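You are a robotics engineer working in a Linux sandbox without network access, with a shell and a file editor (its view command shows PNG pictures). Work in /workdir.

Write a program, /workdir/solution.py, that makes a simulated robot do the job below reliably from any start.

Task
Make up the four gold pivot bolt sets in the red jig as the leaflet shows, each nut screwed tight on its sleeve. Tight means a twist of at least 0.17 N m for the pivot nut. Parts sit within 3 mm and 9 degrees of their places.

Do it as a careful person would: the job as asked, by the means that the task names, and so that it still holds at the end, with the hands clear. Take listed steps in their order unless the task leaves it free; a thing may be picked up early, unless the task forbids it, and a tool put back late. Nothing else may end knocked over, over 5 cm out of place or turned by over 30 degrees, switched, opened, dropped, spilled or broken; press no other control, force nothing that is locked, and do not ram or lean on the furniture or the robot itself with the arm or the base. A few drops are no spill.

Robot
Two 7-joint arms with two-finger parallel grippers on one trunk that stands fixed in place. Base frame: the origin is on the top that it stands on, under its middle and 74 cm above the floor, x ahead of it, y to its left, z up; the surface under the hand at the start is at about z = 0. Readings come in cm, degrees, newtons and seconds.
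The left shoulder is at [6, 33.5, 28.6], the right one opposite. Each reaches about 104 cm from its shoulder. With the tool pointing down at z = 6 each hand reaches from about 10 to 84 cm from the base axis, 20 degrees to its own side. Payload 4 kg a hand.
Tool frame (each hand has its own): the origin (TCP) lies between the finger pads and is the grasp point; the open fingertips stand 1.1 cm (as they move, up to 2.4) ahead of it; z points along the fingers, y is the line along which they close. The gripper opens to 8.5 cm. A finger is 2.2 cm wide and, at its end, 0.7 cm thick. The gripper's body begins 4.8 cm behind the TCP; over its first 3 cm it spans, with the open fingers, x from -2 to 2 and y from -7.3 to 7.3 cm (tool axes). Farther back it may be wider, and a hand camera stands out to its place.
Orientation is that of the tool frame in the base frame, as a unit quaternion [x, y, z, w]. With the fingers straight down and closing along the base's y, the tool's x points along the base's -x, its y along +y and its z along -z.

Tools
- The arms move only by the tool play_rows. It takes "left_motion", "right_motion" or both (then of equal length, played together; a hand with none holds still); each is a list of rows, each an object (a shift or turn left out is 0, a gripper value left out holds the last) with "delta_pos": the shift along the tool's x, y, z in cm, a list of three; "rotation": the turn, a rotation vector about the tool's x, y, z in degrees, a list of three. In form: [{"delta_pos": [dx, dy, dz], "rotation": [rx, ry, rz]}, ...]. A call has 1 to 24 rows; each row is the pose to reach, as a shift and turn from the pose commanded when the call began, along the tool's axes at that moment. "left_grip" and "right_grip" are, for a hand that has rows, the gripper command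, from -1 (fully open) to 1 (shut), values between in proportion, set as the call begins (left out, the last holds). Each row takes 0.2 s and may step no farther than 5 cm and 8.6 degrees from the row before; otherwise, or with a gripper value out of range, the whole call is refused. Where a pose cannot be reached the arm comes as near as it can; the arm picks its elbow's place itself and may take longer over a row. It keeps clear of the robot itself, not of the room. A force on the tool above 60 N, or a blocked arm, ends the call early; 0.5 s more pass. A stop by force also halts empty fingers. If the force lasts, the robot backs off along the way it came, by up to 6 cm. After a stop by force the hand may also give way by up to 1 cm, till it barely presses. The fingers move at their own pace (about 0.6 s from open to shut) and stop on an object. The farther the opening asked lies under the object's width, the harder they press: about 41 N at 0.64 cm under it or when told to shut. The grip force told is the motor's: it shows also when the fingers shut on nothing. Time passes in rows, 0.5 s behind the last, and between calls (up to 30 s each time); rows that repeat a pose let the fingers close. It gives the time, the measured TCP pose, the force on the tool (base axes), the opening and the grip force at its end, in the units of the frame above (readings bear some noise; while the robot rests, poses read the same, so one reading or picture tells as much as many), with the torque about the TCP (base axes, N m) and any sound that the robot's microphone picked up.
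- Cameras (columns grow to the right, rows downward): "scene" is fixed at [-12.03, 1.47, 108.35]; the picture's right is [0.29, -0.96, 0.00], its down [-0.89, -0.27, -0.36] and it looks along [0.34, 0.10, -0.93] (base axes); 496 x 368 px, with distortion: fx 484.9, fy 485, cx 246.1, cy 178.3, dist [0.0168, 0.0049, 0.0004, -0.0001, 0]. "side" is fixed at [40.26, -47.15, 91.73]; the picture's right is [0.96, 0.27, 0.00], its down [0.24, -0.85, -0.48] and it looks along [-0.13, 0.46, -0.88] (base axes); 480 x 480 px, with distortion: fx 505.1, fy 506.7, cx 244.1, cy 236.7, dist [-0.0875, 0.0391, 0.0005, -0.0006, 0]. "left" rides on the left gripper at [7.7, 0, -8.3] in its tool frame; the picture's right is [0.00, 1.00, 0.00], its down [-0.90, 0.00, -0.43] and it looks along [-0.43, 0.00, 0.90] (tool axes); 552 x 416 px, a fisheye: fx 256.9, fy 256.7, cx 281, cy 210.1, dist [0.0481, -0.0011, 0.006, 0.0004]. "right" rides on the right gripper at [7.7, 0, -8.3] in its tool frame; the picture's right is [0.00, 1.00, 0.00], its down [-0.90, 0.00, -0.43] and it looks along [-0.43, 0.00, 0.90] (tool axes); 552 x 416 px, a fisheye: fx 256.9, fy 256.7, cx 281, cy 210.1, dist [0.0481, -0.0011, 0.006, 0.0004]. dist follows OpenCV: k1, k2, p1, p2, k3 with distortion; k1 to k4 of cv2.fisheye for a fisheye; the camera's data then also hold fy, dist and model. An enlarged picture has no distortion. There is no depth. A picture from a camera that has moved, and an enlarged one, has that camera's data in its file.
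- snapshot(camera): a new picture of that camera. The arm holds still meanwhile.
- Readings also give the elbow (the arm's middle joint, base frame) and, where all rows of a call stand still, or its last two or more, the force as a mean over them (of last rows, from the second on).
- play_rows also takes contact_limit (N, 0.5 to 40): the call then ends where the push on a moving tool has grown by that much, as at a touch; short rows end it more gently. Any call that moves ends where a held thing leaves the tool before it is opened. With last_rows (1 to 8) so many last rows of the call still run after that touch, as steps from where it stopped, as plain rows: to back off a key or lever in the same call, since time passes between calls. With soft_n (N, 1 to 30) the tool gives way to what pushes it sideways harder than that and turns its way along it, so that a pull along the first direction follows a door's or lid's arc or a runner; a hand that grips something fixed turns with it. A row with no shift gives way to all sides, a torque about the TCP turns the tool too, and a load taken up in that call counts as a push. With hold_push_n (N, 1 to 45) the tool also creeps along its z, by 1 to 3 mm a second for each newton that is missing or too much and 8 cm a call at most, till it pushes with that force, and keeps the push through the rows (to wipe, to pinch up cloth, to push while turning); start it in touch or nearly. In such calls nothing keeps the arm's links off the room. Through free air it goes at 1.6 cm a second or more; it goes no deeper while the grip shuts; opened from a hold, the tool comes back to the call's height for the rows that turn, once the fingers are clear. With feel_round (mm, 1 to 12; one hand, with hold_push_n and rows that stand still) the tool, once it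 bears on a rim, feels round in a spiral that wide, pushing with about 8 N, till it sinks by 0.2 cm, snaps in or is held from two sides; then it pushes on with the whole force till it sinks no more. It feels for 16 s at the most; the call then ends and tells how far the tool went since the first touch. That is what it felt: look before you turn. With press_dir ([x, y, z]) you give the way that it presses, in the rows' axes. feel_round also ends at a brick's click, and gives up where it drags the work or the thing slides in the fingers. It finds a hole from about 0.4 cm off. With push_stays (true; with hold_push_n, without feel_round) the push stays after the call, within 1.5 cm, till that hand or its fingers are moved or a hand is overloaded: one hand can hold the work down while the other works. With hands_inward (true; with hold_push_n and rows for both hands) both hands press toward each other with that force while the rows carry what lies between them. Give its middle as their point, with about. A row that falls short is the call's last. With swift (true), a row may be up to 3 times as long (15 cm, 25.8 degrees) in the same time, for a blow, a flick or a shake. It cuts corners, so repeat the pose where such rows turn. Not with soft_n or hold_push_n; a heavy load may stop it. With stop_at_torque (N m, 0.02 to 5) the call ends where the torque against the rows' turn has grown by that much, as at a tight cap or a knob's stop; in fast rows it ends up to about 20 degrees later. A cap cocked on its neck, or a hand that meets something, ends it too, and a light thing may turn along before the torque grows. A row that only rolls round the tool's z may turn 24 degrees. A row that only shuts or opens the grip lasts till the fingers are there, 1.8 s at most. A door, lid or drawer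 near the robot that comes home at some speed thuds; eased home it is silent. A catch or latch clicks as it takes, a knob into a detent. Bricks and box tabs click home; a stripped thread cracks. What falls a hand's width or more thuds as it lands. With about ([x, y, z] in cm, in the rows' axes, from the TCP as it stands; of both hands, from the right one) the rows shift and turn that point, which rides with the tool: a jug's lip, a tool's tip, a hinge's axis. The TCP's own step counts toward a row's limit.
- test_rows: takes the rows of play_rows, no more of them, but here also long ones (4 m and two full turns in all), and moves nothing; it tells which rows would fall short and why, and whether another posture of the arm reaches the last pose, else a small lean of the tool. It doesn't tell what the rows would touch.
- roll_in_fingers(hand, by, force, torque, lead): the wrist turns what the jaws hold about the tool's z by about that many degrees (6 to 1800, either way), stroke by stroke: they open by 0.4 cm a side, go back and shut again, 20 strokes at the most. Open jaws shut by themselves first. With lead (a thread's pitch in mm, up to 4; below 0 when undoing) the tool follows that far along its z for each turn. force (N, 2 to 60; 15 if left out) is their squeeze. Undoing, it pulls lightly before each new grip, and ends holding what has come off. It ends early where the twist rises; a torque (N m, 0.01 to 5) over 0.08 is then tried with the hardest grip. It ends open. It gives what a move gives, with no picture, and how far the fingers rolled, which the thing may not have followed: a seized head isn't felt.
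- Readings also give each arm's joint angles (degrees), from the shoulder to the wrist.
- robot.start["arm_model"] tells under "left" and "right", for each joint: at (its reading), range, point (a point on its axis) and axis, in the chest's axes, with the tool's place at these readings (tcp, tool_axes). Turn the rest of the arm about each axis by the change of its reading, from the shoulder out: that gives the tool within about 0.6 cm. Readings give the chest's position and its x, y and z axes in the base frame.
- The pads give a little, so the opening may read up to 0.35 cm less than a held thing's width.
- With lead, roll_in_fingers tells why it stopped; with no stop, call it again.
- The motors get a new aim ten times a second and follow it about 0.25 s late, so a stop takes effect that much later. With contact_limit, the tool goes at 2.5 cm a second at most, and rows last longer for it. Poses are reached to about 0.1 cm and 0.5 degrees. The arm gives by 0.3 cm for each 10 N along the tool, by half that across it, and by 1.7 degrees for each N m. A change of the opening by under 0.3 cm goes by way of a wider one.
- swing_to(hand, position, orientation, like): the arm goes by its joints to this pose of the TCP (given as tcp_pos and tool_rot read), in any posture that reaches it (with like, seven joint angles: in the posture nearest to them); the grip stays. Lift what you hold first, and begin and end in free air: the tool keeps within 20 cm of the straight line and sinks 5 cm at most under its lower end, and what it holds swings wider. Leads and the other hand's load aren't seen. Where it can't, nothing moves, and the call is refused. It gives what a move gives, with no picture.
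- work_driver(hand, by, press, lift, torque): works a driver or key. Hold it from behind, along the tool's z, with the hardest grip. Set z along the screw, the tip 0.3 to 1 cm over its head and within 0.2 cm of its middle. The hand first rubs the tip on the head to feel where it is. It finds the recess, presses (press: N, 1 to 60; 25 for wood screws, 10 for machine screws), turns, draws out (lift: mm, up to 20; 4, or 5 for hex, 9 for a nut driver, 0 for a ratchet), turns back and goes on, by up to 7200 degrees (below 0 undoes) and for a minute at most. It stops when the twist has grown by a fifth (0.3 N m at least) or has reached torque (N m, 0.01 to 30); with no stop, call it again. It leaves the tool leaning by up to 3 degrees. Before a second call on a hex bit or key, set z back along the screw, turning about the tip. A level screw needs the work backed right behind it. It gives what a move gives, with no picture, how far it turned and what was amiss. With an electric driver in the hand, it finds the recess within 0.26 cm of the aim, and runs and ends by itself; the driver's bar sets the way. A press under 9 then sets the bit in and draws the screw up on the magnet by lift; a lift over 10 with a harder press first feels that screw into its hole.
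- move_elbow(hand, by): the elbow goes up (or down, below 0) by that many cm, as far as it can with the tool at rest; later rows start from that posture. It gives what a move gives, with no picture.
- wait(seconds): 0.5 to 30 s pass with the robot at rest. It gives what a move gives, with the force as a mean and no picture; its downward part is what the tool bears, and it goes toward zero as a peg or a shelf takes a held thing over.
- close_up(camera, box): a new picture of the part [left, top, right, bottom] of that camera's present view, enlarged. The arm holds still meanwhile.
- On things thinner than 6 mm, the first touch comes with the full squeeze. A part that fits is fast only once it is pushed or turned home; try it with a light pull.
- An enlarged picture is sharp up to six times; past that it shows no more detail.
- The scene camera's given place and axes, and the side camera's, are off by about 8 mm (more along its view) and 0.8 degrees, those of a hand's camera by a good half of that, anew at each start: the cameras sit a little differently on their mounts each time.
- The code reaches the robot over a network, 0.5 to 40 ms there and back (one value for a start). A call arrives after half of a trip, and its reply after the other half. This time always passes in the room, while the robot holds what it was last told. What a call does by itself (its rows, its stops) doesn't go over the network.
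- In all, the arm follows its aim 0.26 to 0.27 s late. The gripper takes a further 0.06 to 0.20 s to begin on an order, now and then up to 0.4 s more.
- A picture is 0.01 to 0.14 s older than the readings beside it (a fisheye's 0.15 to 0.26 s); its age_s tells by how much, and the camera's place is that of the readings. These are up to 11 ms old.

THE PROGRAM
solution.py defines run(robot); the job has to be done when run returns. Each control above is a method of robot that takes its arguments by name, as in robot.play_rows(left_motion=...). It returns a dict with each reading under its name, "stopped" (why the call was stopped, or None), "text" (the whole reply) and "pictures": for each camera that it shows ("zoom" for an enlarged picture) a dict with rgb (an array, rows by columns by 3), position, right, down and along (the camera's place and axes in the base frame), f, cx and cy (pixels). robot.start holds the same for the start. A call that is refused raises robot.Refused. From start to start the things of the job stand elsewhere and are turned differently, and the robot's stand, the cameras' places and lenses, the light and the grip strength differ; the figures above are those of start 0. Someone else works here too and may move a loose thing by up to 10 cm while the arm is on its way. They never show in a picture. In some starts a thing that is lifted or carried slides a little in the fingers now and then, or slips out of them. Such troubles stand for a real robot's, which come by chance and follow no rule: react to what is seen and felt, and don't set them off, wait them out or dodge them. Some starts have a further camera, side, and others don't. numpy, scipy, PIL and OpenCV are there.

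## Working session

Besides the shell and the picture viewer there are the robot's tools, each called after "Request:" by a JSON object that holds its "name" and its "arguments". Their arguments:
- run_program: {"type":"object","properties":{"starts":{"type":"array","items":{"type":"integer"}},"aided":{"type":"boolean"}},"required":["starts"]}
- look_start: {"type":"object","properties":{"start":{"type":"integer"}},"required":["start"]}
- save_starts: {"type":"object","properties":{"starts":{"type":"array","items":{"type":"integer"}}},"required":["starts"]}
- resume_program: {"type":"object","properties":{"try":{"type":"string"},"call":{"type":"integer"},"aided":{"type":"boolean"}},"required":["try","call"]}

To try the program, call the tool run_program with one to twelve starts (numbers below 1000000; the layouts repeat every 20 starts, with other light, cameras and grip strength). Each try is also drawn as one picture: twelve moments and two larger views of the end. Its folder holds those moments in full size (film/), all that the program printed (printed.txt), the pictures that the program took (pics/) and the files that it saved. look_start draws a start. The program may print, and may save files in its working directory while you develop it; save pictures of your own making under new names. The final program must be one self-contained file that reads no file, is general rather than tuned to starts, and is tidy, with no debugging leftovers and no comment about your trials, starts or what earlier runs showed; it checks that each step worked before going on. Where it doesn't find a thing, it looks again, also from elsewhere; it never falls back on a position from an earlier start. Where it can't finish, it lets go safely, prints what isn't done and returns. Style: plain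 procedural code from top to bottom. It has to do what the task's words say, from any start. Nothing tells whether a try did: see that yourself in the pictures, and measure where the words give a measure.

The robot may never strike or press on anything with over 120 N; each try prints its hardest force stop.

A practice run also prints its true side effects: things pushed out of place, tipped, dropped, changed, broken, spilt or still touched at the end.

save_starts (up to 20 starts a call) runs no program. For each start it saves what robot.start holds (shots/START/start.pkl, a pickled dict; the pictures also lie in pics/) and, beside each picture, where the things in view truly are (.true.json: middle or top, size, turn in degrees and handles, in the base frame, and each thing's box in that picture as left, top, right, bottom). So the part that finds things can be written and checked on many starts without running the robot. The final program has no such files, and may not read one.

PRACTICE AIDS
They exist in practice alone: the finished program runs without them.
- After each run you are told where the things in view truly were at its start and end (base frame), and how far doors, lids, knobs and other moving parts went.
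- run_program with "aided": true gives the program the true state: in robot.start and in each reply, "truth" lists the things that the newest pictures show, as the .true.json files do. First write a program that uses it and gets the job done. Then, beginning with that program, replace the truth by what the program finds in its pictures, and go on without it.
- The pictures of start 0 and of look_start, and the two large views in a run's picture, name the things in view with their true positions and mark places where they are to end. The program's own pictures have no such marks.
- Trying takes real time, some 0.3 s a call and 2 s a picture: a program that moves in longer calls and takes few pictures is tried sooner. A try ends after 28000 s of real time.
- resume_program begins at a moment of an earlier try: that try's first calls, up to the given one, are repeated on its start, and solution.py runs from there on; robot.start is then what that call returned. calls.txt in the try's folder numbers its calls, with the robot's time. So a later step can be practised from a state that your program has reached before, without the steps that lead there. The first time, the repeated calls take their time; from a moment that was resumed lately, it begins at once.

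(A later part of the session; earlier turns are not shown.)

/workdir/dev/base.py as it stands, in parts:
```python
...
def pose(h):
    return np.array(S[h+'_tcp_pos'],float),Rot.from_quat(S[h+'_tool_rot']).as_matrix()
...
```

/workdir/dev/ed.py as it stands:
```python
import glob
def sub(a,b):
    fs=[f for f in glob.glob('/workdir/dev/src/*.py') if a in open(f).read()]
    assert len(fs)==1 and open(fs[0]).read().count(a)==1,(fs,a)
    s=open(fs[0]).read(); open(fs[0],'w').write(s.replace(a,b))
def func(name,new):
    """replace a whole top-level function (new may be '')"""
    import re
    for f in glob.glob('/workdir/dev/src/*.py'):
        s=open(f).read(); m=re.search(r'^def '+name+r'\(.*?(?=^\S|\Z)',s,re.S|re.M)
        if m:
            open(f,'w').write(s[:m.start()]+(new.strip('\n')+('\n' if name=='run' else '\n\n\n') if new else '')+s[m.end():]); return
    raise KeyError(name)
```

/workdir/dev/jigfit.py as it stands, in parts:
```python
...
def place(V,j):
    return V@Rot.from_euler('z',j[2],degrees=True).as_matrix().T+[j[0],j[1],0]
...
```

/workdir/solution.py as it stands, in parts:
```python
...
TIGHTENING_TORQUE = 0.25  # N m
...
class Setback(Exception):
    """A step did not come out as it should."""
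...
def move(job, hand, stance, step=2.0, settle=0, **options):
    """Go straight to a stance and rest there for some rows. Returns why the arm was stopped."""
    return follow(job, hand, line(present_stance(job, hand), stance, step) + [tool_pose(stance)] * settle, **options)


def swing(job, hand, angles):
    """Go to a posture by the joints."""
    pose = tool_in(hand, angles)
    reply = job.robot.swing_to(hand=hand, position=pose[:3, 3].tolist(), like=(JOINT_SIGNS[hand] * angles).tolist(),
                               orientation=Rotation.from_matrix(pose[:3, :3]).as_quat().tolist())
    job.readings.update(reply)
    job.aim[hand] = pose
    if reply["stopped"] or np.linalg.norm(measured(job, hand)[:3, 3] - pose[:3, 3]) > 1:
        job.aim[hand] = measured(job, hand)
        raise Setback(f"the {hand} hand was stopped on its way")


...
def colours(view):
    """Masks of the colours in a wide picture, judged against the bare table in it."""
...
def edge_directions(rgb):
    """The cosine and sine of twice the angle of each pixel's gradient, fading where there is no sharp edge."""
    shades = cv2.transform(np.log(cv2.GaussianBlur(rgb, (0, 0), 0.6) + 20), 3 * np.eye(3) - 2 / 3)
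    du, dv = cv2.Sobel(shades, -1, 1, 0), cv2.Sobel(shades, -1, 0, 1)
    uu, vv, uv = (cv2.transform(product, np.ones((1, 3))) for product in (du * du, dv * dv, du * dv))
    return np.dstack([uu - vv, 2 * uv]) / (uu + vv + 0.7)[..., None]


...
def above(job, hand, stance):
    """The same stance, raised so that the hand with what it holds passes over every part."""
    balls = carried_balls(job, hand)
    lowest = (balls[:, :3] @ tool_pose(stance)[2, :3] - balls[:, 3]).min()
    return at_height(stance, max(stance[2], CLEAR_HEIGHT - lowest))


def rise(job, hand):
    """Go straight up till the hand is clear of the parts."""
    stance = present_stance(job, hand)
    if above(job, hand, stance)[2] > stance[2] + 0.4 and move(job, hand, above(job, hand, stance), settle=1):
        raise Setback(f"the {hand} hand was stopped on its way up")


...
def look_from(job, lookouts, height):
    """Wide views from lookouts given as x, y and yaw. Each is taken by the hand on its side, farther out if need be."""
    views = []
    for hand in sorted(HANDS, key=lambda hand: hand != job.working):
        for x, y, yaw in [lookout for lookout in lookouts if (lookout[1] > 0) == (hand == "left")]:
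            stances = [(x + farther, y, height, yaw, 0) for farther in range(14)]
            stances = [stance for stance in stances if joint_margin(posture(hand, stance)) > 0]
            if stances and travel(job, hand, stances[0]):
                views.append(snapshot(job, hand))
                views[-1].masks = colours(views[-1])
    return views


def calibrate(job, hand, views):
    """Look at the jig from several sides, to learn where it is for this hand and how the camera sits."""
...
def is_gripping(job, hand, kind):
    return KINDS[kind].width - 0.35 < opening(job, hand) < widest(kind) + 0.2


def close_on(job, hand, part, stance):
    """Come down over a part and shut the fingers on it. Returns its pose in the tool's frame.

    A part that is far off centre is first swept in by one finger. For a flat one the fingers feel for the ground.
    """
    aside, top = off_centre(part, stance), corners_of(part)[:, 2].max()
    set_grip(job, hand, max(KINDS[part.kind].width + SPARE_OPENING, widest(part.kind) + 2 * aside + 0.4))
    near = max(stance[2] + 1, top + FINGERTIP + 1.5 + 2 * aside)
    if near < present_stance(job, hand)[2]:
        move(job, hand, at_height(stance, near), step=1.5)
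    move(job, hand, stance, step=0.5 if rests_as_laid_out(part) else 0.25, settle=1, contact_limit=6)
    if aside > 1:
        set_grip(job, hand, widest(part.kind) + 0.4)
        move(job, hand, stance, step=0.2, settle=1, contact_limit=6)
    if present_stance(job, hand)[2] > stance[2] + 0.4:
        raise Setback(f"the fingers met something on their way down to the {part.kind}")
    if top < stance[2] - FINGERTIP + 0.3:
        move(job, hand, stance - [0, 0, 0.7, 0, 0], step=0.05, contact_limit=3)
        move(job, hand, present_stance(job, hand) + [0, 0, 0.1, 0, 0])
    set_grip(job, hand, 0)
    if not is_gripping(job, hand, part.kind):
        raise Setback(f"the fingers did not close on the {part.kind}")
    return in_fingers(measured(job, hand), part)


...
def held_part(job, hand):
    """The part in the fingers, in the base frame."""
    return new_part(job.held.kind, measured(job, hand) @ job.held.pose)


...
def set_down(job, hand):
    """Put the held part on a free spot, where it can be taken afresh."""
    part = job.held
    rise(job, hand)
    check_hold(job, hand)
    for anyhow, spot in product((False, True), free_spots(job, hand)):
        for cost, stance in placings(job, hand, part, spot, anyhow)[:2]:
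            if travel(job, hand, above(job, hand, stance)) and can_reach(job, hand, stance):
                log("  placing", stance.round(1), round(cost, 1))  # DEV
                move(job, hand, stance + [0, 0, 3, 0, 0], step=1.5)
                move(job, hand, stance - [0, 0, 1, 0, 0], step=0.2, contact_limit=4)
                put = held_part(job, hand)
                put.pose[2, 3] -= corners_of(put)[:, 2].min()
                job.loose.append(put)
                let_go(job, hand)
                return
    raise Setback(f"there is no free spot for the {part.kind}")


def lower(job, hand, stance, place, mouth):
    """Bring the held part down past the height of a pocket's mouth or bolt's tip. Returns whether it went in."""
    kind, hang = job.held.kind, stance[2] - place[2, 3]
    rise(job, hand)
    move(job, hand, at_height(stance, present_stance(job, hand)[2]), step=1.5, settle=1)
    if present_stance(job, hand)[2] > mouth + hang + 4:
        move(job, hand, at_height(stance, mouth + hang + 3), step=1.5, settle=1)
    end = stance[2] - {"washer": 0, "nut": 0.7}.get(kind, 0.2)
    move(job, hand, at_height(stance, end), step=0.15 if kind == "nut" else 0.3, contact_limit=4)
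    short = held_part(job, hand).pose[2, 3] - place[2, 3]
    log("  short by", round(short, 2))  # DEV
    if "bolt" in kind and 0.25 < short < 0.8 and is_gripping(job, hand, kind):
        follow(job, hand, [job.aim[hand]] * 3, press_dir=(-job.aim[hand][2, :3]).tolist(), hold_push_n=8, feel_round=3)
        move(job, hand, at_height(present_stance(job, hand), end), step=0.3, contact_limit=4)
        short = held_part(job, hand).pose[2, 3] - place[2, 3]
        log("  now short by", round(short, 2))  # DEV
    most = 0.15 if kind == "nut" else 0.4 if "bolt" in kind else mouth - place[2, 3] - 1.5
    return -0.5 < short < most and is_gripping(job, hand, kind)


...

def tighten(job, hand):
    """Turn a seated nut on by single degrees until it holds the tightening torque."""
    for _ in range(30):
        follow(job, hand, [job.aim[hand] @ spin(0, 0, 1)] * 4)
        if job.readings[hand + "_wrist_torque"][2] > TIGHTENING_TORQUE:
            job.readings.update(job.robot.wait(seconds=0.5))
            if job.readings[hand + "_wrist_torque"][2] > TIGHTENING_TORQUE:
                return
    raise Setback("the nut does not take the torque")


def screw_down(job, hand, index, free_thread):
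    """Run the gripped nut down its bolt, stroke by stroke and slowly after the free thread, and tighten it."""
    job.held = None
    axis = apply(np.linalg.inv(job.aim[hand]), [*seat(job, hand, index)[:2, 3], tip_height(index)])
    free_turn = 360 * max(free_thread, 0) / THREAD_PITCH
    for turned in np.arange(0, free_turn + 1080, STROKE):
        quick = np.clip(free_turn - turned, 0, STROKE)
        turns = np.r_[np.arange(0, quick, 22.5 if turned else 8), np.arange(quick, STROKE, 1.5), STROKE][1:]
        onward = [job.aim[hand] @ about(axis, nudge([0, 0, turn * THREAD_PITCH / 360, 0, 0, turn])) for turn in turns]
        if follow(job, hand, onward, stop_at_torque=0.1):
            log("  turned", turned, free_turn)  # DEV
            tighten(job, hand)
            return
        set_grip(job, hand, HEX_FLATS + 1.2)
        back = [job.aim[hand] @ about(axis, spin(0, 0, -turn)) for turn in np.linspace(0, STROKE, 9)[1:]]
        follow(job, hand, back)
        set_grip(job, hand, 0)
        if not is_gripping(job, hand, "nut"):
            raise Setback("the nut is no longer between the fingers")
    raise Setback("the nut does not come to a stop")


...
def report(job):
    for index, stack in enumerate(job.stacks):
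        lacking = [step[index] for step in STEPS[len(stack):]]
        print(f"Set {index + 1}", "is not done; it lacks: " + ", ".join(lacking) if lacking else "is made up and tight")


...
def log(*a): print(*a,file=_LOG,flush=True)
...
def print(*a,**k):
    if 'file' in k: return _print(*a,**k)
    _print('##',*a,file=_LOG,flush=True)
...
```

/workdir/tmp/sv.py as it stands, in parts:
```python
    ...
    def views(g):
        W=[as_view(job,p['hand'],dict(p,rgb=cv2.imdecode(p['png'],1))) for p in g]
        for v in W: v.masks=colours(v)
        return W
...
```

```bash
cd /workdir; dev/lg 015_start72 496 522 170 | sed -E 's/ q \[[^]]*\]//' | grep -v set_grip; echo; dev/lg 013_start46 212 232 170 | sed -E 's/ q \[[^]]*\]//' | grep -v set_grip;  echo; dev/lg 015_start75 880 913 170 | sed -E 's/ q \[[^]]*\]//' | grep -v travel/set_grip
```

```text
411 travel/swing L swing_to [34.38,15.59,19.88] yl 135.3 11.8 F [-0.1,-0.3,-1.4] Tz -0.01 w 1.57
413 bring_in/can_reach test {'every row is in reach': ''}
  fitting [ 34.4  15.6   8.3 135.2  12. ] 1.8
414 bring_in/check_hold pic 87
  fit long bolt [ 0.01 -0.04 -0.03 -0.   -0.    0.   -1.4 ] share 0.92 score 0.96
415 bring_in/lower L  n2 [34.38,15.53,19.83] yl 136.5 11.7 F [0.3,-1.2,-1.4] Tz 0.02 w 1.57
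416 bring_in/lower L  n7 [34.36,15.71,12.2] yl 136.4 11.9 F [0.5,0.0,-1.2] Tz -0.02 w 1.57
417 bring_in/lower L  n14 contact=4 [34.38,15.51,10.72] yl 136.4 11.9 F [0.5,-0.6,0.4] Tz -0.03 w 1.57 stopped in row 7 (left hand): the force on 
  short by 2.47
418 travel/rise L  n6 [34.46,15.6,19.84] yl 136.4 11.9 F [-0.1,0.1,-1.3] Tz -0.01 w 1.57
419 travel/swing L swing_to [34.45,15.61,19.82] yl 136.4 11.9 F [-0.2,0.0,-1.8] Tz -0.01 w 1.57
421 bring_in/can_reach test {'every row is in reach': ''}
  fitting [ 34.4  15.6   8.3 136.6  12. ] 1.8
422 bring_in/check_hold pic 88
  fit long bolt [  0.36   0.01  -0.07   0.    -0.     0.   -12.32] share 0.35 score 0.49
  fit long bolt [-0.07 -0.04  0.03 -0.    0.    0.   -1.3 ] share 0.81 score 0.92
423 lower/rise L  n3 [34.38,15.42,22.31] yl 136.4 11.9 F [0.0,0.5,-1.1] Tz -0.01 w 1.57
424 bring_in/lower L  n2 [34.47,15.57,22.27] yl 138.2 11.9 F [0.7,0.1,-1.5] Tz -0.01 w 1.57
425 bring_in/lower L  n7 [34.44,15.58,14.55] yl 138.2 11.9 F [0.0,-0.5,-1.5] Tz 0.0 w 1.57
426 bring_in/lower L  n14 contact=4 [34.41,15.51,10.73] yl 137.5 12.0 F [-0.8,-0.4,-0.3] Tz -0.01 w 1.57 stopped in row 14 (left hand): the force 
  short by 0.07
428 let_go/rise L  n4 [34.35,15.55,14.89] yl 137.5 12.0 F [-0.3,-0.4,1.3] Tz -0.02 w 3.06
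429 try_adding/look_into_set pic 89
  fit long bolt [-0.02 -0.03 -0.   -0.    0.   -0.    4.58] share 0.72 score 0.86

177 bring_in/can_reach test {'every row is in reach': ''}
  fitting [ 34.   -7.3   6.  270.   -0. ] 2.3
178 bring_in/check_hold pic 42
  fit short bolt [ 0.01 -0.01 -0.01 -0.    0.   -0.   -0.11] share 0.93 score 0.94
    truth err [-0.08  0.    0.05] yaw -0.2 
179 bring_in/lower R  n2 [33.94,-7.31,17.56] yl -90.0 -0.0 F [0.0,-0.3,-1.2] Tz -0.04 w 1.56
180 bring_in/lower R  n7 [33.86,-7.42,9.99] yl -90.0 -0.0 F [-0.3,-0.7,0.0] Tz 0.0 w 0.01
181 bring_in/lower R  n14 contact=4 [33.9,-7.3,9.79] yl -90.0 -0.0 F [0.0,-0.1,1.3] Tz 0.01 w 0.01 stopped in row 2 (right hand): the held thing 
  short by 3.83
182 travel/rise R  n5 [33.78,-7.39,17.71] yl -90.0 -0.0 F [0.4,0.8,0.3] Tz -0.02 w 0.01
183 travel/swing R swing_to [33.94,-7.24,17.56] yl -90.0 -0.0 F [0.0,0.1,-1.0] Tz -0.02 w 0.01
185 bring_in/can_reach test {'every row is in reach': ''}
  fitting [ 34.   -7.3   6.  270.1  -0. ] 1.9
## Set 2: the short bolt has left the fingers.
===== short bolt 1
187 travel/swing R swing_to [38.0,-52.03,39.96] yl 150.0 0.0 F [-0.2,-0.9,-0.3] Tz -0.01 w 1.47
189 travel/swing L swing_to [33.93,-7.37,14.24] yl 94.9 0.1 F [0.7,-0.4,-0.3] Tz -0.04 w 8.51

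728 pick/close_on L  n6 contact=6 [17.5,-35.91,2.88] yl -139.3 24.1 F [-0.2,0.5,-1.0] Tz -0.02 w 3.95
729 close_on/set_grip L  n1 grip=1.0 [17.45,-35.94,2.9] yl -139.3 23.9 F [0.1,0.4,0.7] Tz 0.0 w 2.4
730 fetch/pick L  n3 [17.61,-35.91,4.89] yl -139.3 23.8 F [-0.8,1.1,-0.6] Tz 0.02 w 2.4
731 set_down/rise L  n7 [17.61,-35.97,15.06] yl -139.3 23.8 F [-1.0,0.2,0.4] Tz 0.0 w 2.4
732 set_down/check_hold pic 84
  fit nut [-0.01 -0.15 -0.02 -0.   -0.   -0.    0.  ] share 0.94 score 0.95
733 travel/swing L swing_to [21.78,-10.22,17.18] yl 159.0 0.1 F [0.8,0.1,-1.0] Tz -0.01 w 2.4
734 travel/swing L swing_to [20.15,-0.64,15.15] yl 105.1 25.0 F [-1.0,0.1,0.0] Tz 0.01 w 2.4
736 set_down/can_reach test {'every row is in reach': ''}
  placing [ 20.2  -0.6   2.8 105.   25. ] 2.8
737 fetch/set_down L  n7 [20.14,-0.65,5.88] yl 105.1 25.0 F [-0.7,-0.7,0.2] Tz 0.0 w 2.4
738 fetch/set_down L  n21 contact=4 [20.18,-0.6,3.11] yl 105.1 25.0 F [-0.7,-0.8,0.8] Tz 0.01 w 2.4 stopped in row 16 (left hand): the force on the
739 let_go/set_grip L  n1 grip=0.08 [20.25,-0.56,3.1] yl 105.1 25.0 F [-0.2,-1.4,0.4] Tz 0.02 w 3.89
740 let_go/rise L  n7 [20.28,-0.6,15.0] yl 105.1 25.0 F [-0.6,0.5,0.4] Tz 0.0 w 3.89
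741 travel/swing L swing_to [43.0,32.03,40.04] yl -180.0 0.1 F [0.5,0.3,-0.7] Tz -0.01 w 3.89
743 travel/swing R swing_to [43.11,-20.89,26.57] yl -172.7 0.1 F [0.3,-0.2,0.4] Tz -0.02 w 8.5
744 travel/swing R swing_to [19.96,0.01,14.71] yl -134.9 -0.1 F [0.0,-0.1,0.8] Tz -0.01 w 8.5
746 go_above/can_reach test {'every row is in reach': ''}
  option right nut [  20.     0.     2.6 -135.     0. ] 2.1
747 pick/locate pic 85
  fit nut [ 0.02  0.08  0.   -0.    0.   -0.    0.28] share 0.93 score 0.97
748 travel/swing R swing_to [19.97,0.11,14.74] yl -135.0 -0.1 F [-1.1,-0.2,-0.6] Tz 0.01 w 8.5
750 go_above/can_reach test {'every row is in reach': ''}
  option right nut [  20.     0.1    2.6 -134.7    0. ] 1.3
751 close_on/set_grip R  n1 grip=0.08 [20.0,0.09,14.71] yl -134.6 -0.1 F [0.7,-0.3,-0.1] Tz 0.0 w 3.84
752 pick/close_on R  n7 [20.07,0.05,5.11] yl -134.6 -0.0 F [-0.1,0.0,0.2] Tz -0.01 w 3.84
753 pick/close_on R  n7 contact=6 [19.94,0.2,2.56] yl -134.6 -0.1 F [-0.6,-0.4,0.5] Tz 0.0 w 3.84
754 close_on/set_grip R  n1 grip=1.0 [19.94,0.2,2.56] yl -134.6 -0.1 F [0.0,0.3,0.0] Tz 0.02 w 0.0
## Set 4: the fingers did not close on the nut.
===== nut 3
```

```bash
cd /workdir/dev; python3 - <<'E'
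from ed import *
sub('''def close_on(job, hand, part, stance):''','''def check_grip(job, hand, kind):
    if not is_gripping(job, hand, kind):
        raise Setback(f"the {kind} has left the fingers")


def close_on(job, hand, part, stance):''')
sub('''    if not is_gripping(job, hand, part.kind):
        raise Setback(f"the {part.kind} has left the fingers")
    view =''','''    check_grip(job, hand, part.kind)
    view =''')
sub('''        if not is_gripping(job, hand, "nut"):
            raise Setback("the nut is no longer between the fingers")
''','''        check_grip(job, hand, "nut")
''')
sub('''    end = stance[2] - {"washer": 0, "nut": 0.7}.get(kind, 0.2)
''','''    check_grip(job, hand, kind)
    end = stance[2] - {"washer": 0, "nut": 0.7}.get(kind, 0.2)
''')
sub('''contact_limit=4)
    short = held_part(job, hand).pose[2, 3] - place[2, 3]
    log("  short by", round(short, 2))  # DEV
    if "bolt" in kind and 0.25 < short < 0.8 and is_gripping(job, hand, kind):
''','''contact_limit=4)
    check_grip(job, hand, kind)
    short = held_part(job, hand).pose[2, 3] - place[2, 3]
    log("  short by", round(short, 2))  # DEV
    if "bolt" in kind and 0.25 < short < 0.8:
''')
sub('''                views[-1].masks = colours(views[-1])
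    return views
''','''                views[-1].masks = colours(views[-1])
    if not views:
        raise Setback("no hand can get to a lookout")
    return views
''')
sub('''    if above(job, hand, stance)[2] > stance[2] + 0.4 and move(job, hand, above(job, hand, stance), settle=1):
        raise Setback(f"the {hand} hand was stopped on its way up")
''','''    stopped = above(job, hand, stance)[2] > stance[2] + 0.4 and move(job, hand, above(job, hand, stance), settle=1)
    if stopped:
        raise Setback(f"the {hand} hand was stopped on its way up ({stopped})")
''')
sub('''        raise Setback(f"the {hand} hand was stopped on its way")
''','''        raise Setback(f"the {hand} hand was stopped on its way ({reply['stopped'] or 'it fell short'})")
''')
sub('''            if job.readings[hand + "_wrist_torque"][2] > TIGHTENING_TORQUE:
                return
''','''            if job.readings[hand + "_wrist_torque"][2] > TIGHTENING_TORQUE:
                return job.readings[hand + "_wrist_torque"][2]
''')
sub('''"""Turn a seated nut on by single degrees until it holds the tightening torque."""''','''"""Turn a seated nut on by single degrees until it holds the tightening torque. Returns the torque read."""''')
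sub('''            tighten(job, hand)
            return
''','''            print(f"Set {index + 1}: the nut holds {tighten(job, hand):.2f} N m.")
            return
''')
sub('''        print(f"Set {index + 1}", "is not done; it lacks: " + ", ".join(lacking) if lacking else "is made up and tight")
''','''        state = "is not done; it lacks: " + ", ".join(lacking) if lacking else "is made up and tight"
        print(f"Set {index + 1} {state}.")
''')
sub('''            print(f"Set {index + 1}: the nut holds {tighten(job, hand):.2f} N m.")
''','''            torque = tighten(job, hand)
            print(f"Set {index + 1}: the nut holds {torque:.2f} N m.")
''')
sub('''    uu, vv, uv = (cv2.transform(product, np.ones((1, 3))) for product in (du * du, dv * dv, du * dv))''','''    uu, vv, uv = (cv2.transform(image, np.ones((1, 3))) for image in (du * du, dv * dv, du * dv))''')
E
cd ..; dev/build final; awk 'length>120{print FILENAME": "FNR}' solution.py; python3 -m pyflakes solution.py 2>&1 | head; wc solution.py; python3 - <<'E'
import ast,re
src=open('/workdir/solution.py').read(); t=ast.parse(src)
names=[n.name for n in t.body if isinstance(n,(ast.FunctionDef,ast.ClassDef))]+[x.id for n in t.body if isinstance(n,ast.Assign) for x in ast.walk(n.targets[0]) if isinstance(x,ast.Name)]
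print([n for n in names if len(re.findall(r'\b'+n+r'\b',src))<2]); print([n for n in set(names) if names.count(n)>1]); print(re.findall(r'.*\b(?:log\(|_drawn|truth|open\().*',src))
E
grep -h -o -E "stopped[^:]*: [^;]*" runs/015_*/log.txt | sed -E 's/[0-9]+/N/g' | sort | uniq -c
```

```text
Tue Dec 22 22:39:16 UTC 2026
python3.13: No module named pyflakes
 1627  9936 78736 solution.py
['run']
[]
['    red, green, blue = np.log((rgb / table + 0.08) / 1.08).transpose(2, 0, 1)', '    shades = cv2.transform(np.log(cv2.GaussianBlur(rgb, (0, 0), 0.6) + 20), 3 * np.eye(3) - 2 / 3)']
      5 stopped (left hand): the held thing left the tool
      5 stopped (right hand): the held thing left the tool
      3 stopped in row N (left hand): it sank and bears again, or is held from two sides
     85 stopped in row N (left hand): the force on the tool changed by as much as was asked
     26 stopped in row N (left hand): the torque grew by the amount asked
      4 stopped in row N (right hand): it sank and bears again, or is held from two sides
     72 stopped in row N (right hand): the force on the tool changed by as much as was asked
      4 stopped in row N (right hand): the held thing left the tool
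     20 stopped in row N (right hand): the torque grew by the amount asked
```

```bash
cd /workdir; rm -rf dev/src_v4; cp -r dev/src dev/src_v4; tail -20 solution.py
```

```text
def report(job):
    for index, stack in enumerate(job.stacks):
        lacking = [step[index] for step in STEPS[len(stack):]]
        state = "is not done; it lacks: " + ", ".join(lacking) if lacking else "is made up and tight"
        print(f"Set {index + 1} {state}.")


def run(robot):
    job = SimpleNamespace(robot=robot, readings=dict(robot.start), mount={hand: np.zeros(6) for hand in HANDS},
                          working=None, held=None, jig=None, jig_for={}, walls=[], leaflet=[], racks=[], tape=None,
                          loose=[], stacks=[[], [], [], []], misses=[], failed_grasps=[], surveys=0)
    job.aim = {hand: measured(job, hand) for hand in HANDS}
    job.lens = {hand: as_view(job, hand, robot.start["pictures"][hand]) for hand in HANDS}
    try:
        make_up_sets(job)
    except (Setback, robot.Refused) as setback:
        print(f"Giving up: {setback}.")
    withdraw(job)
    report(job)
```

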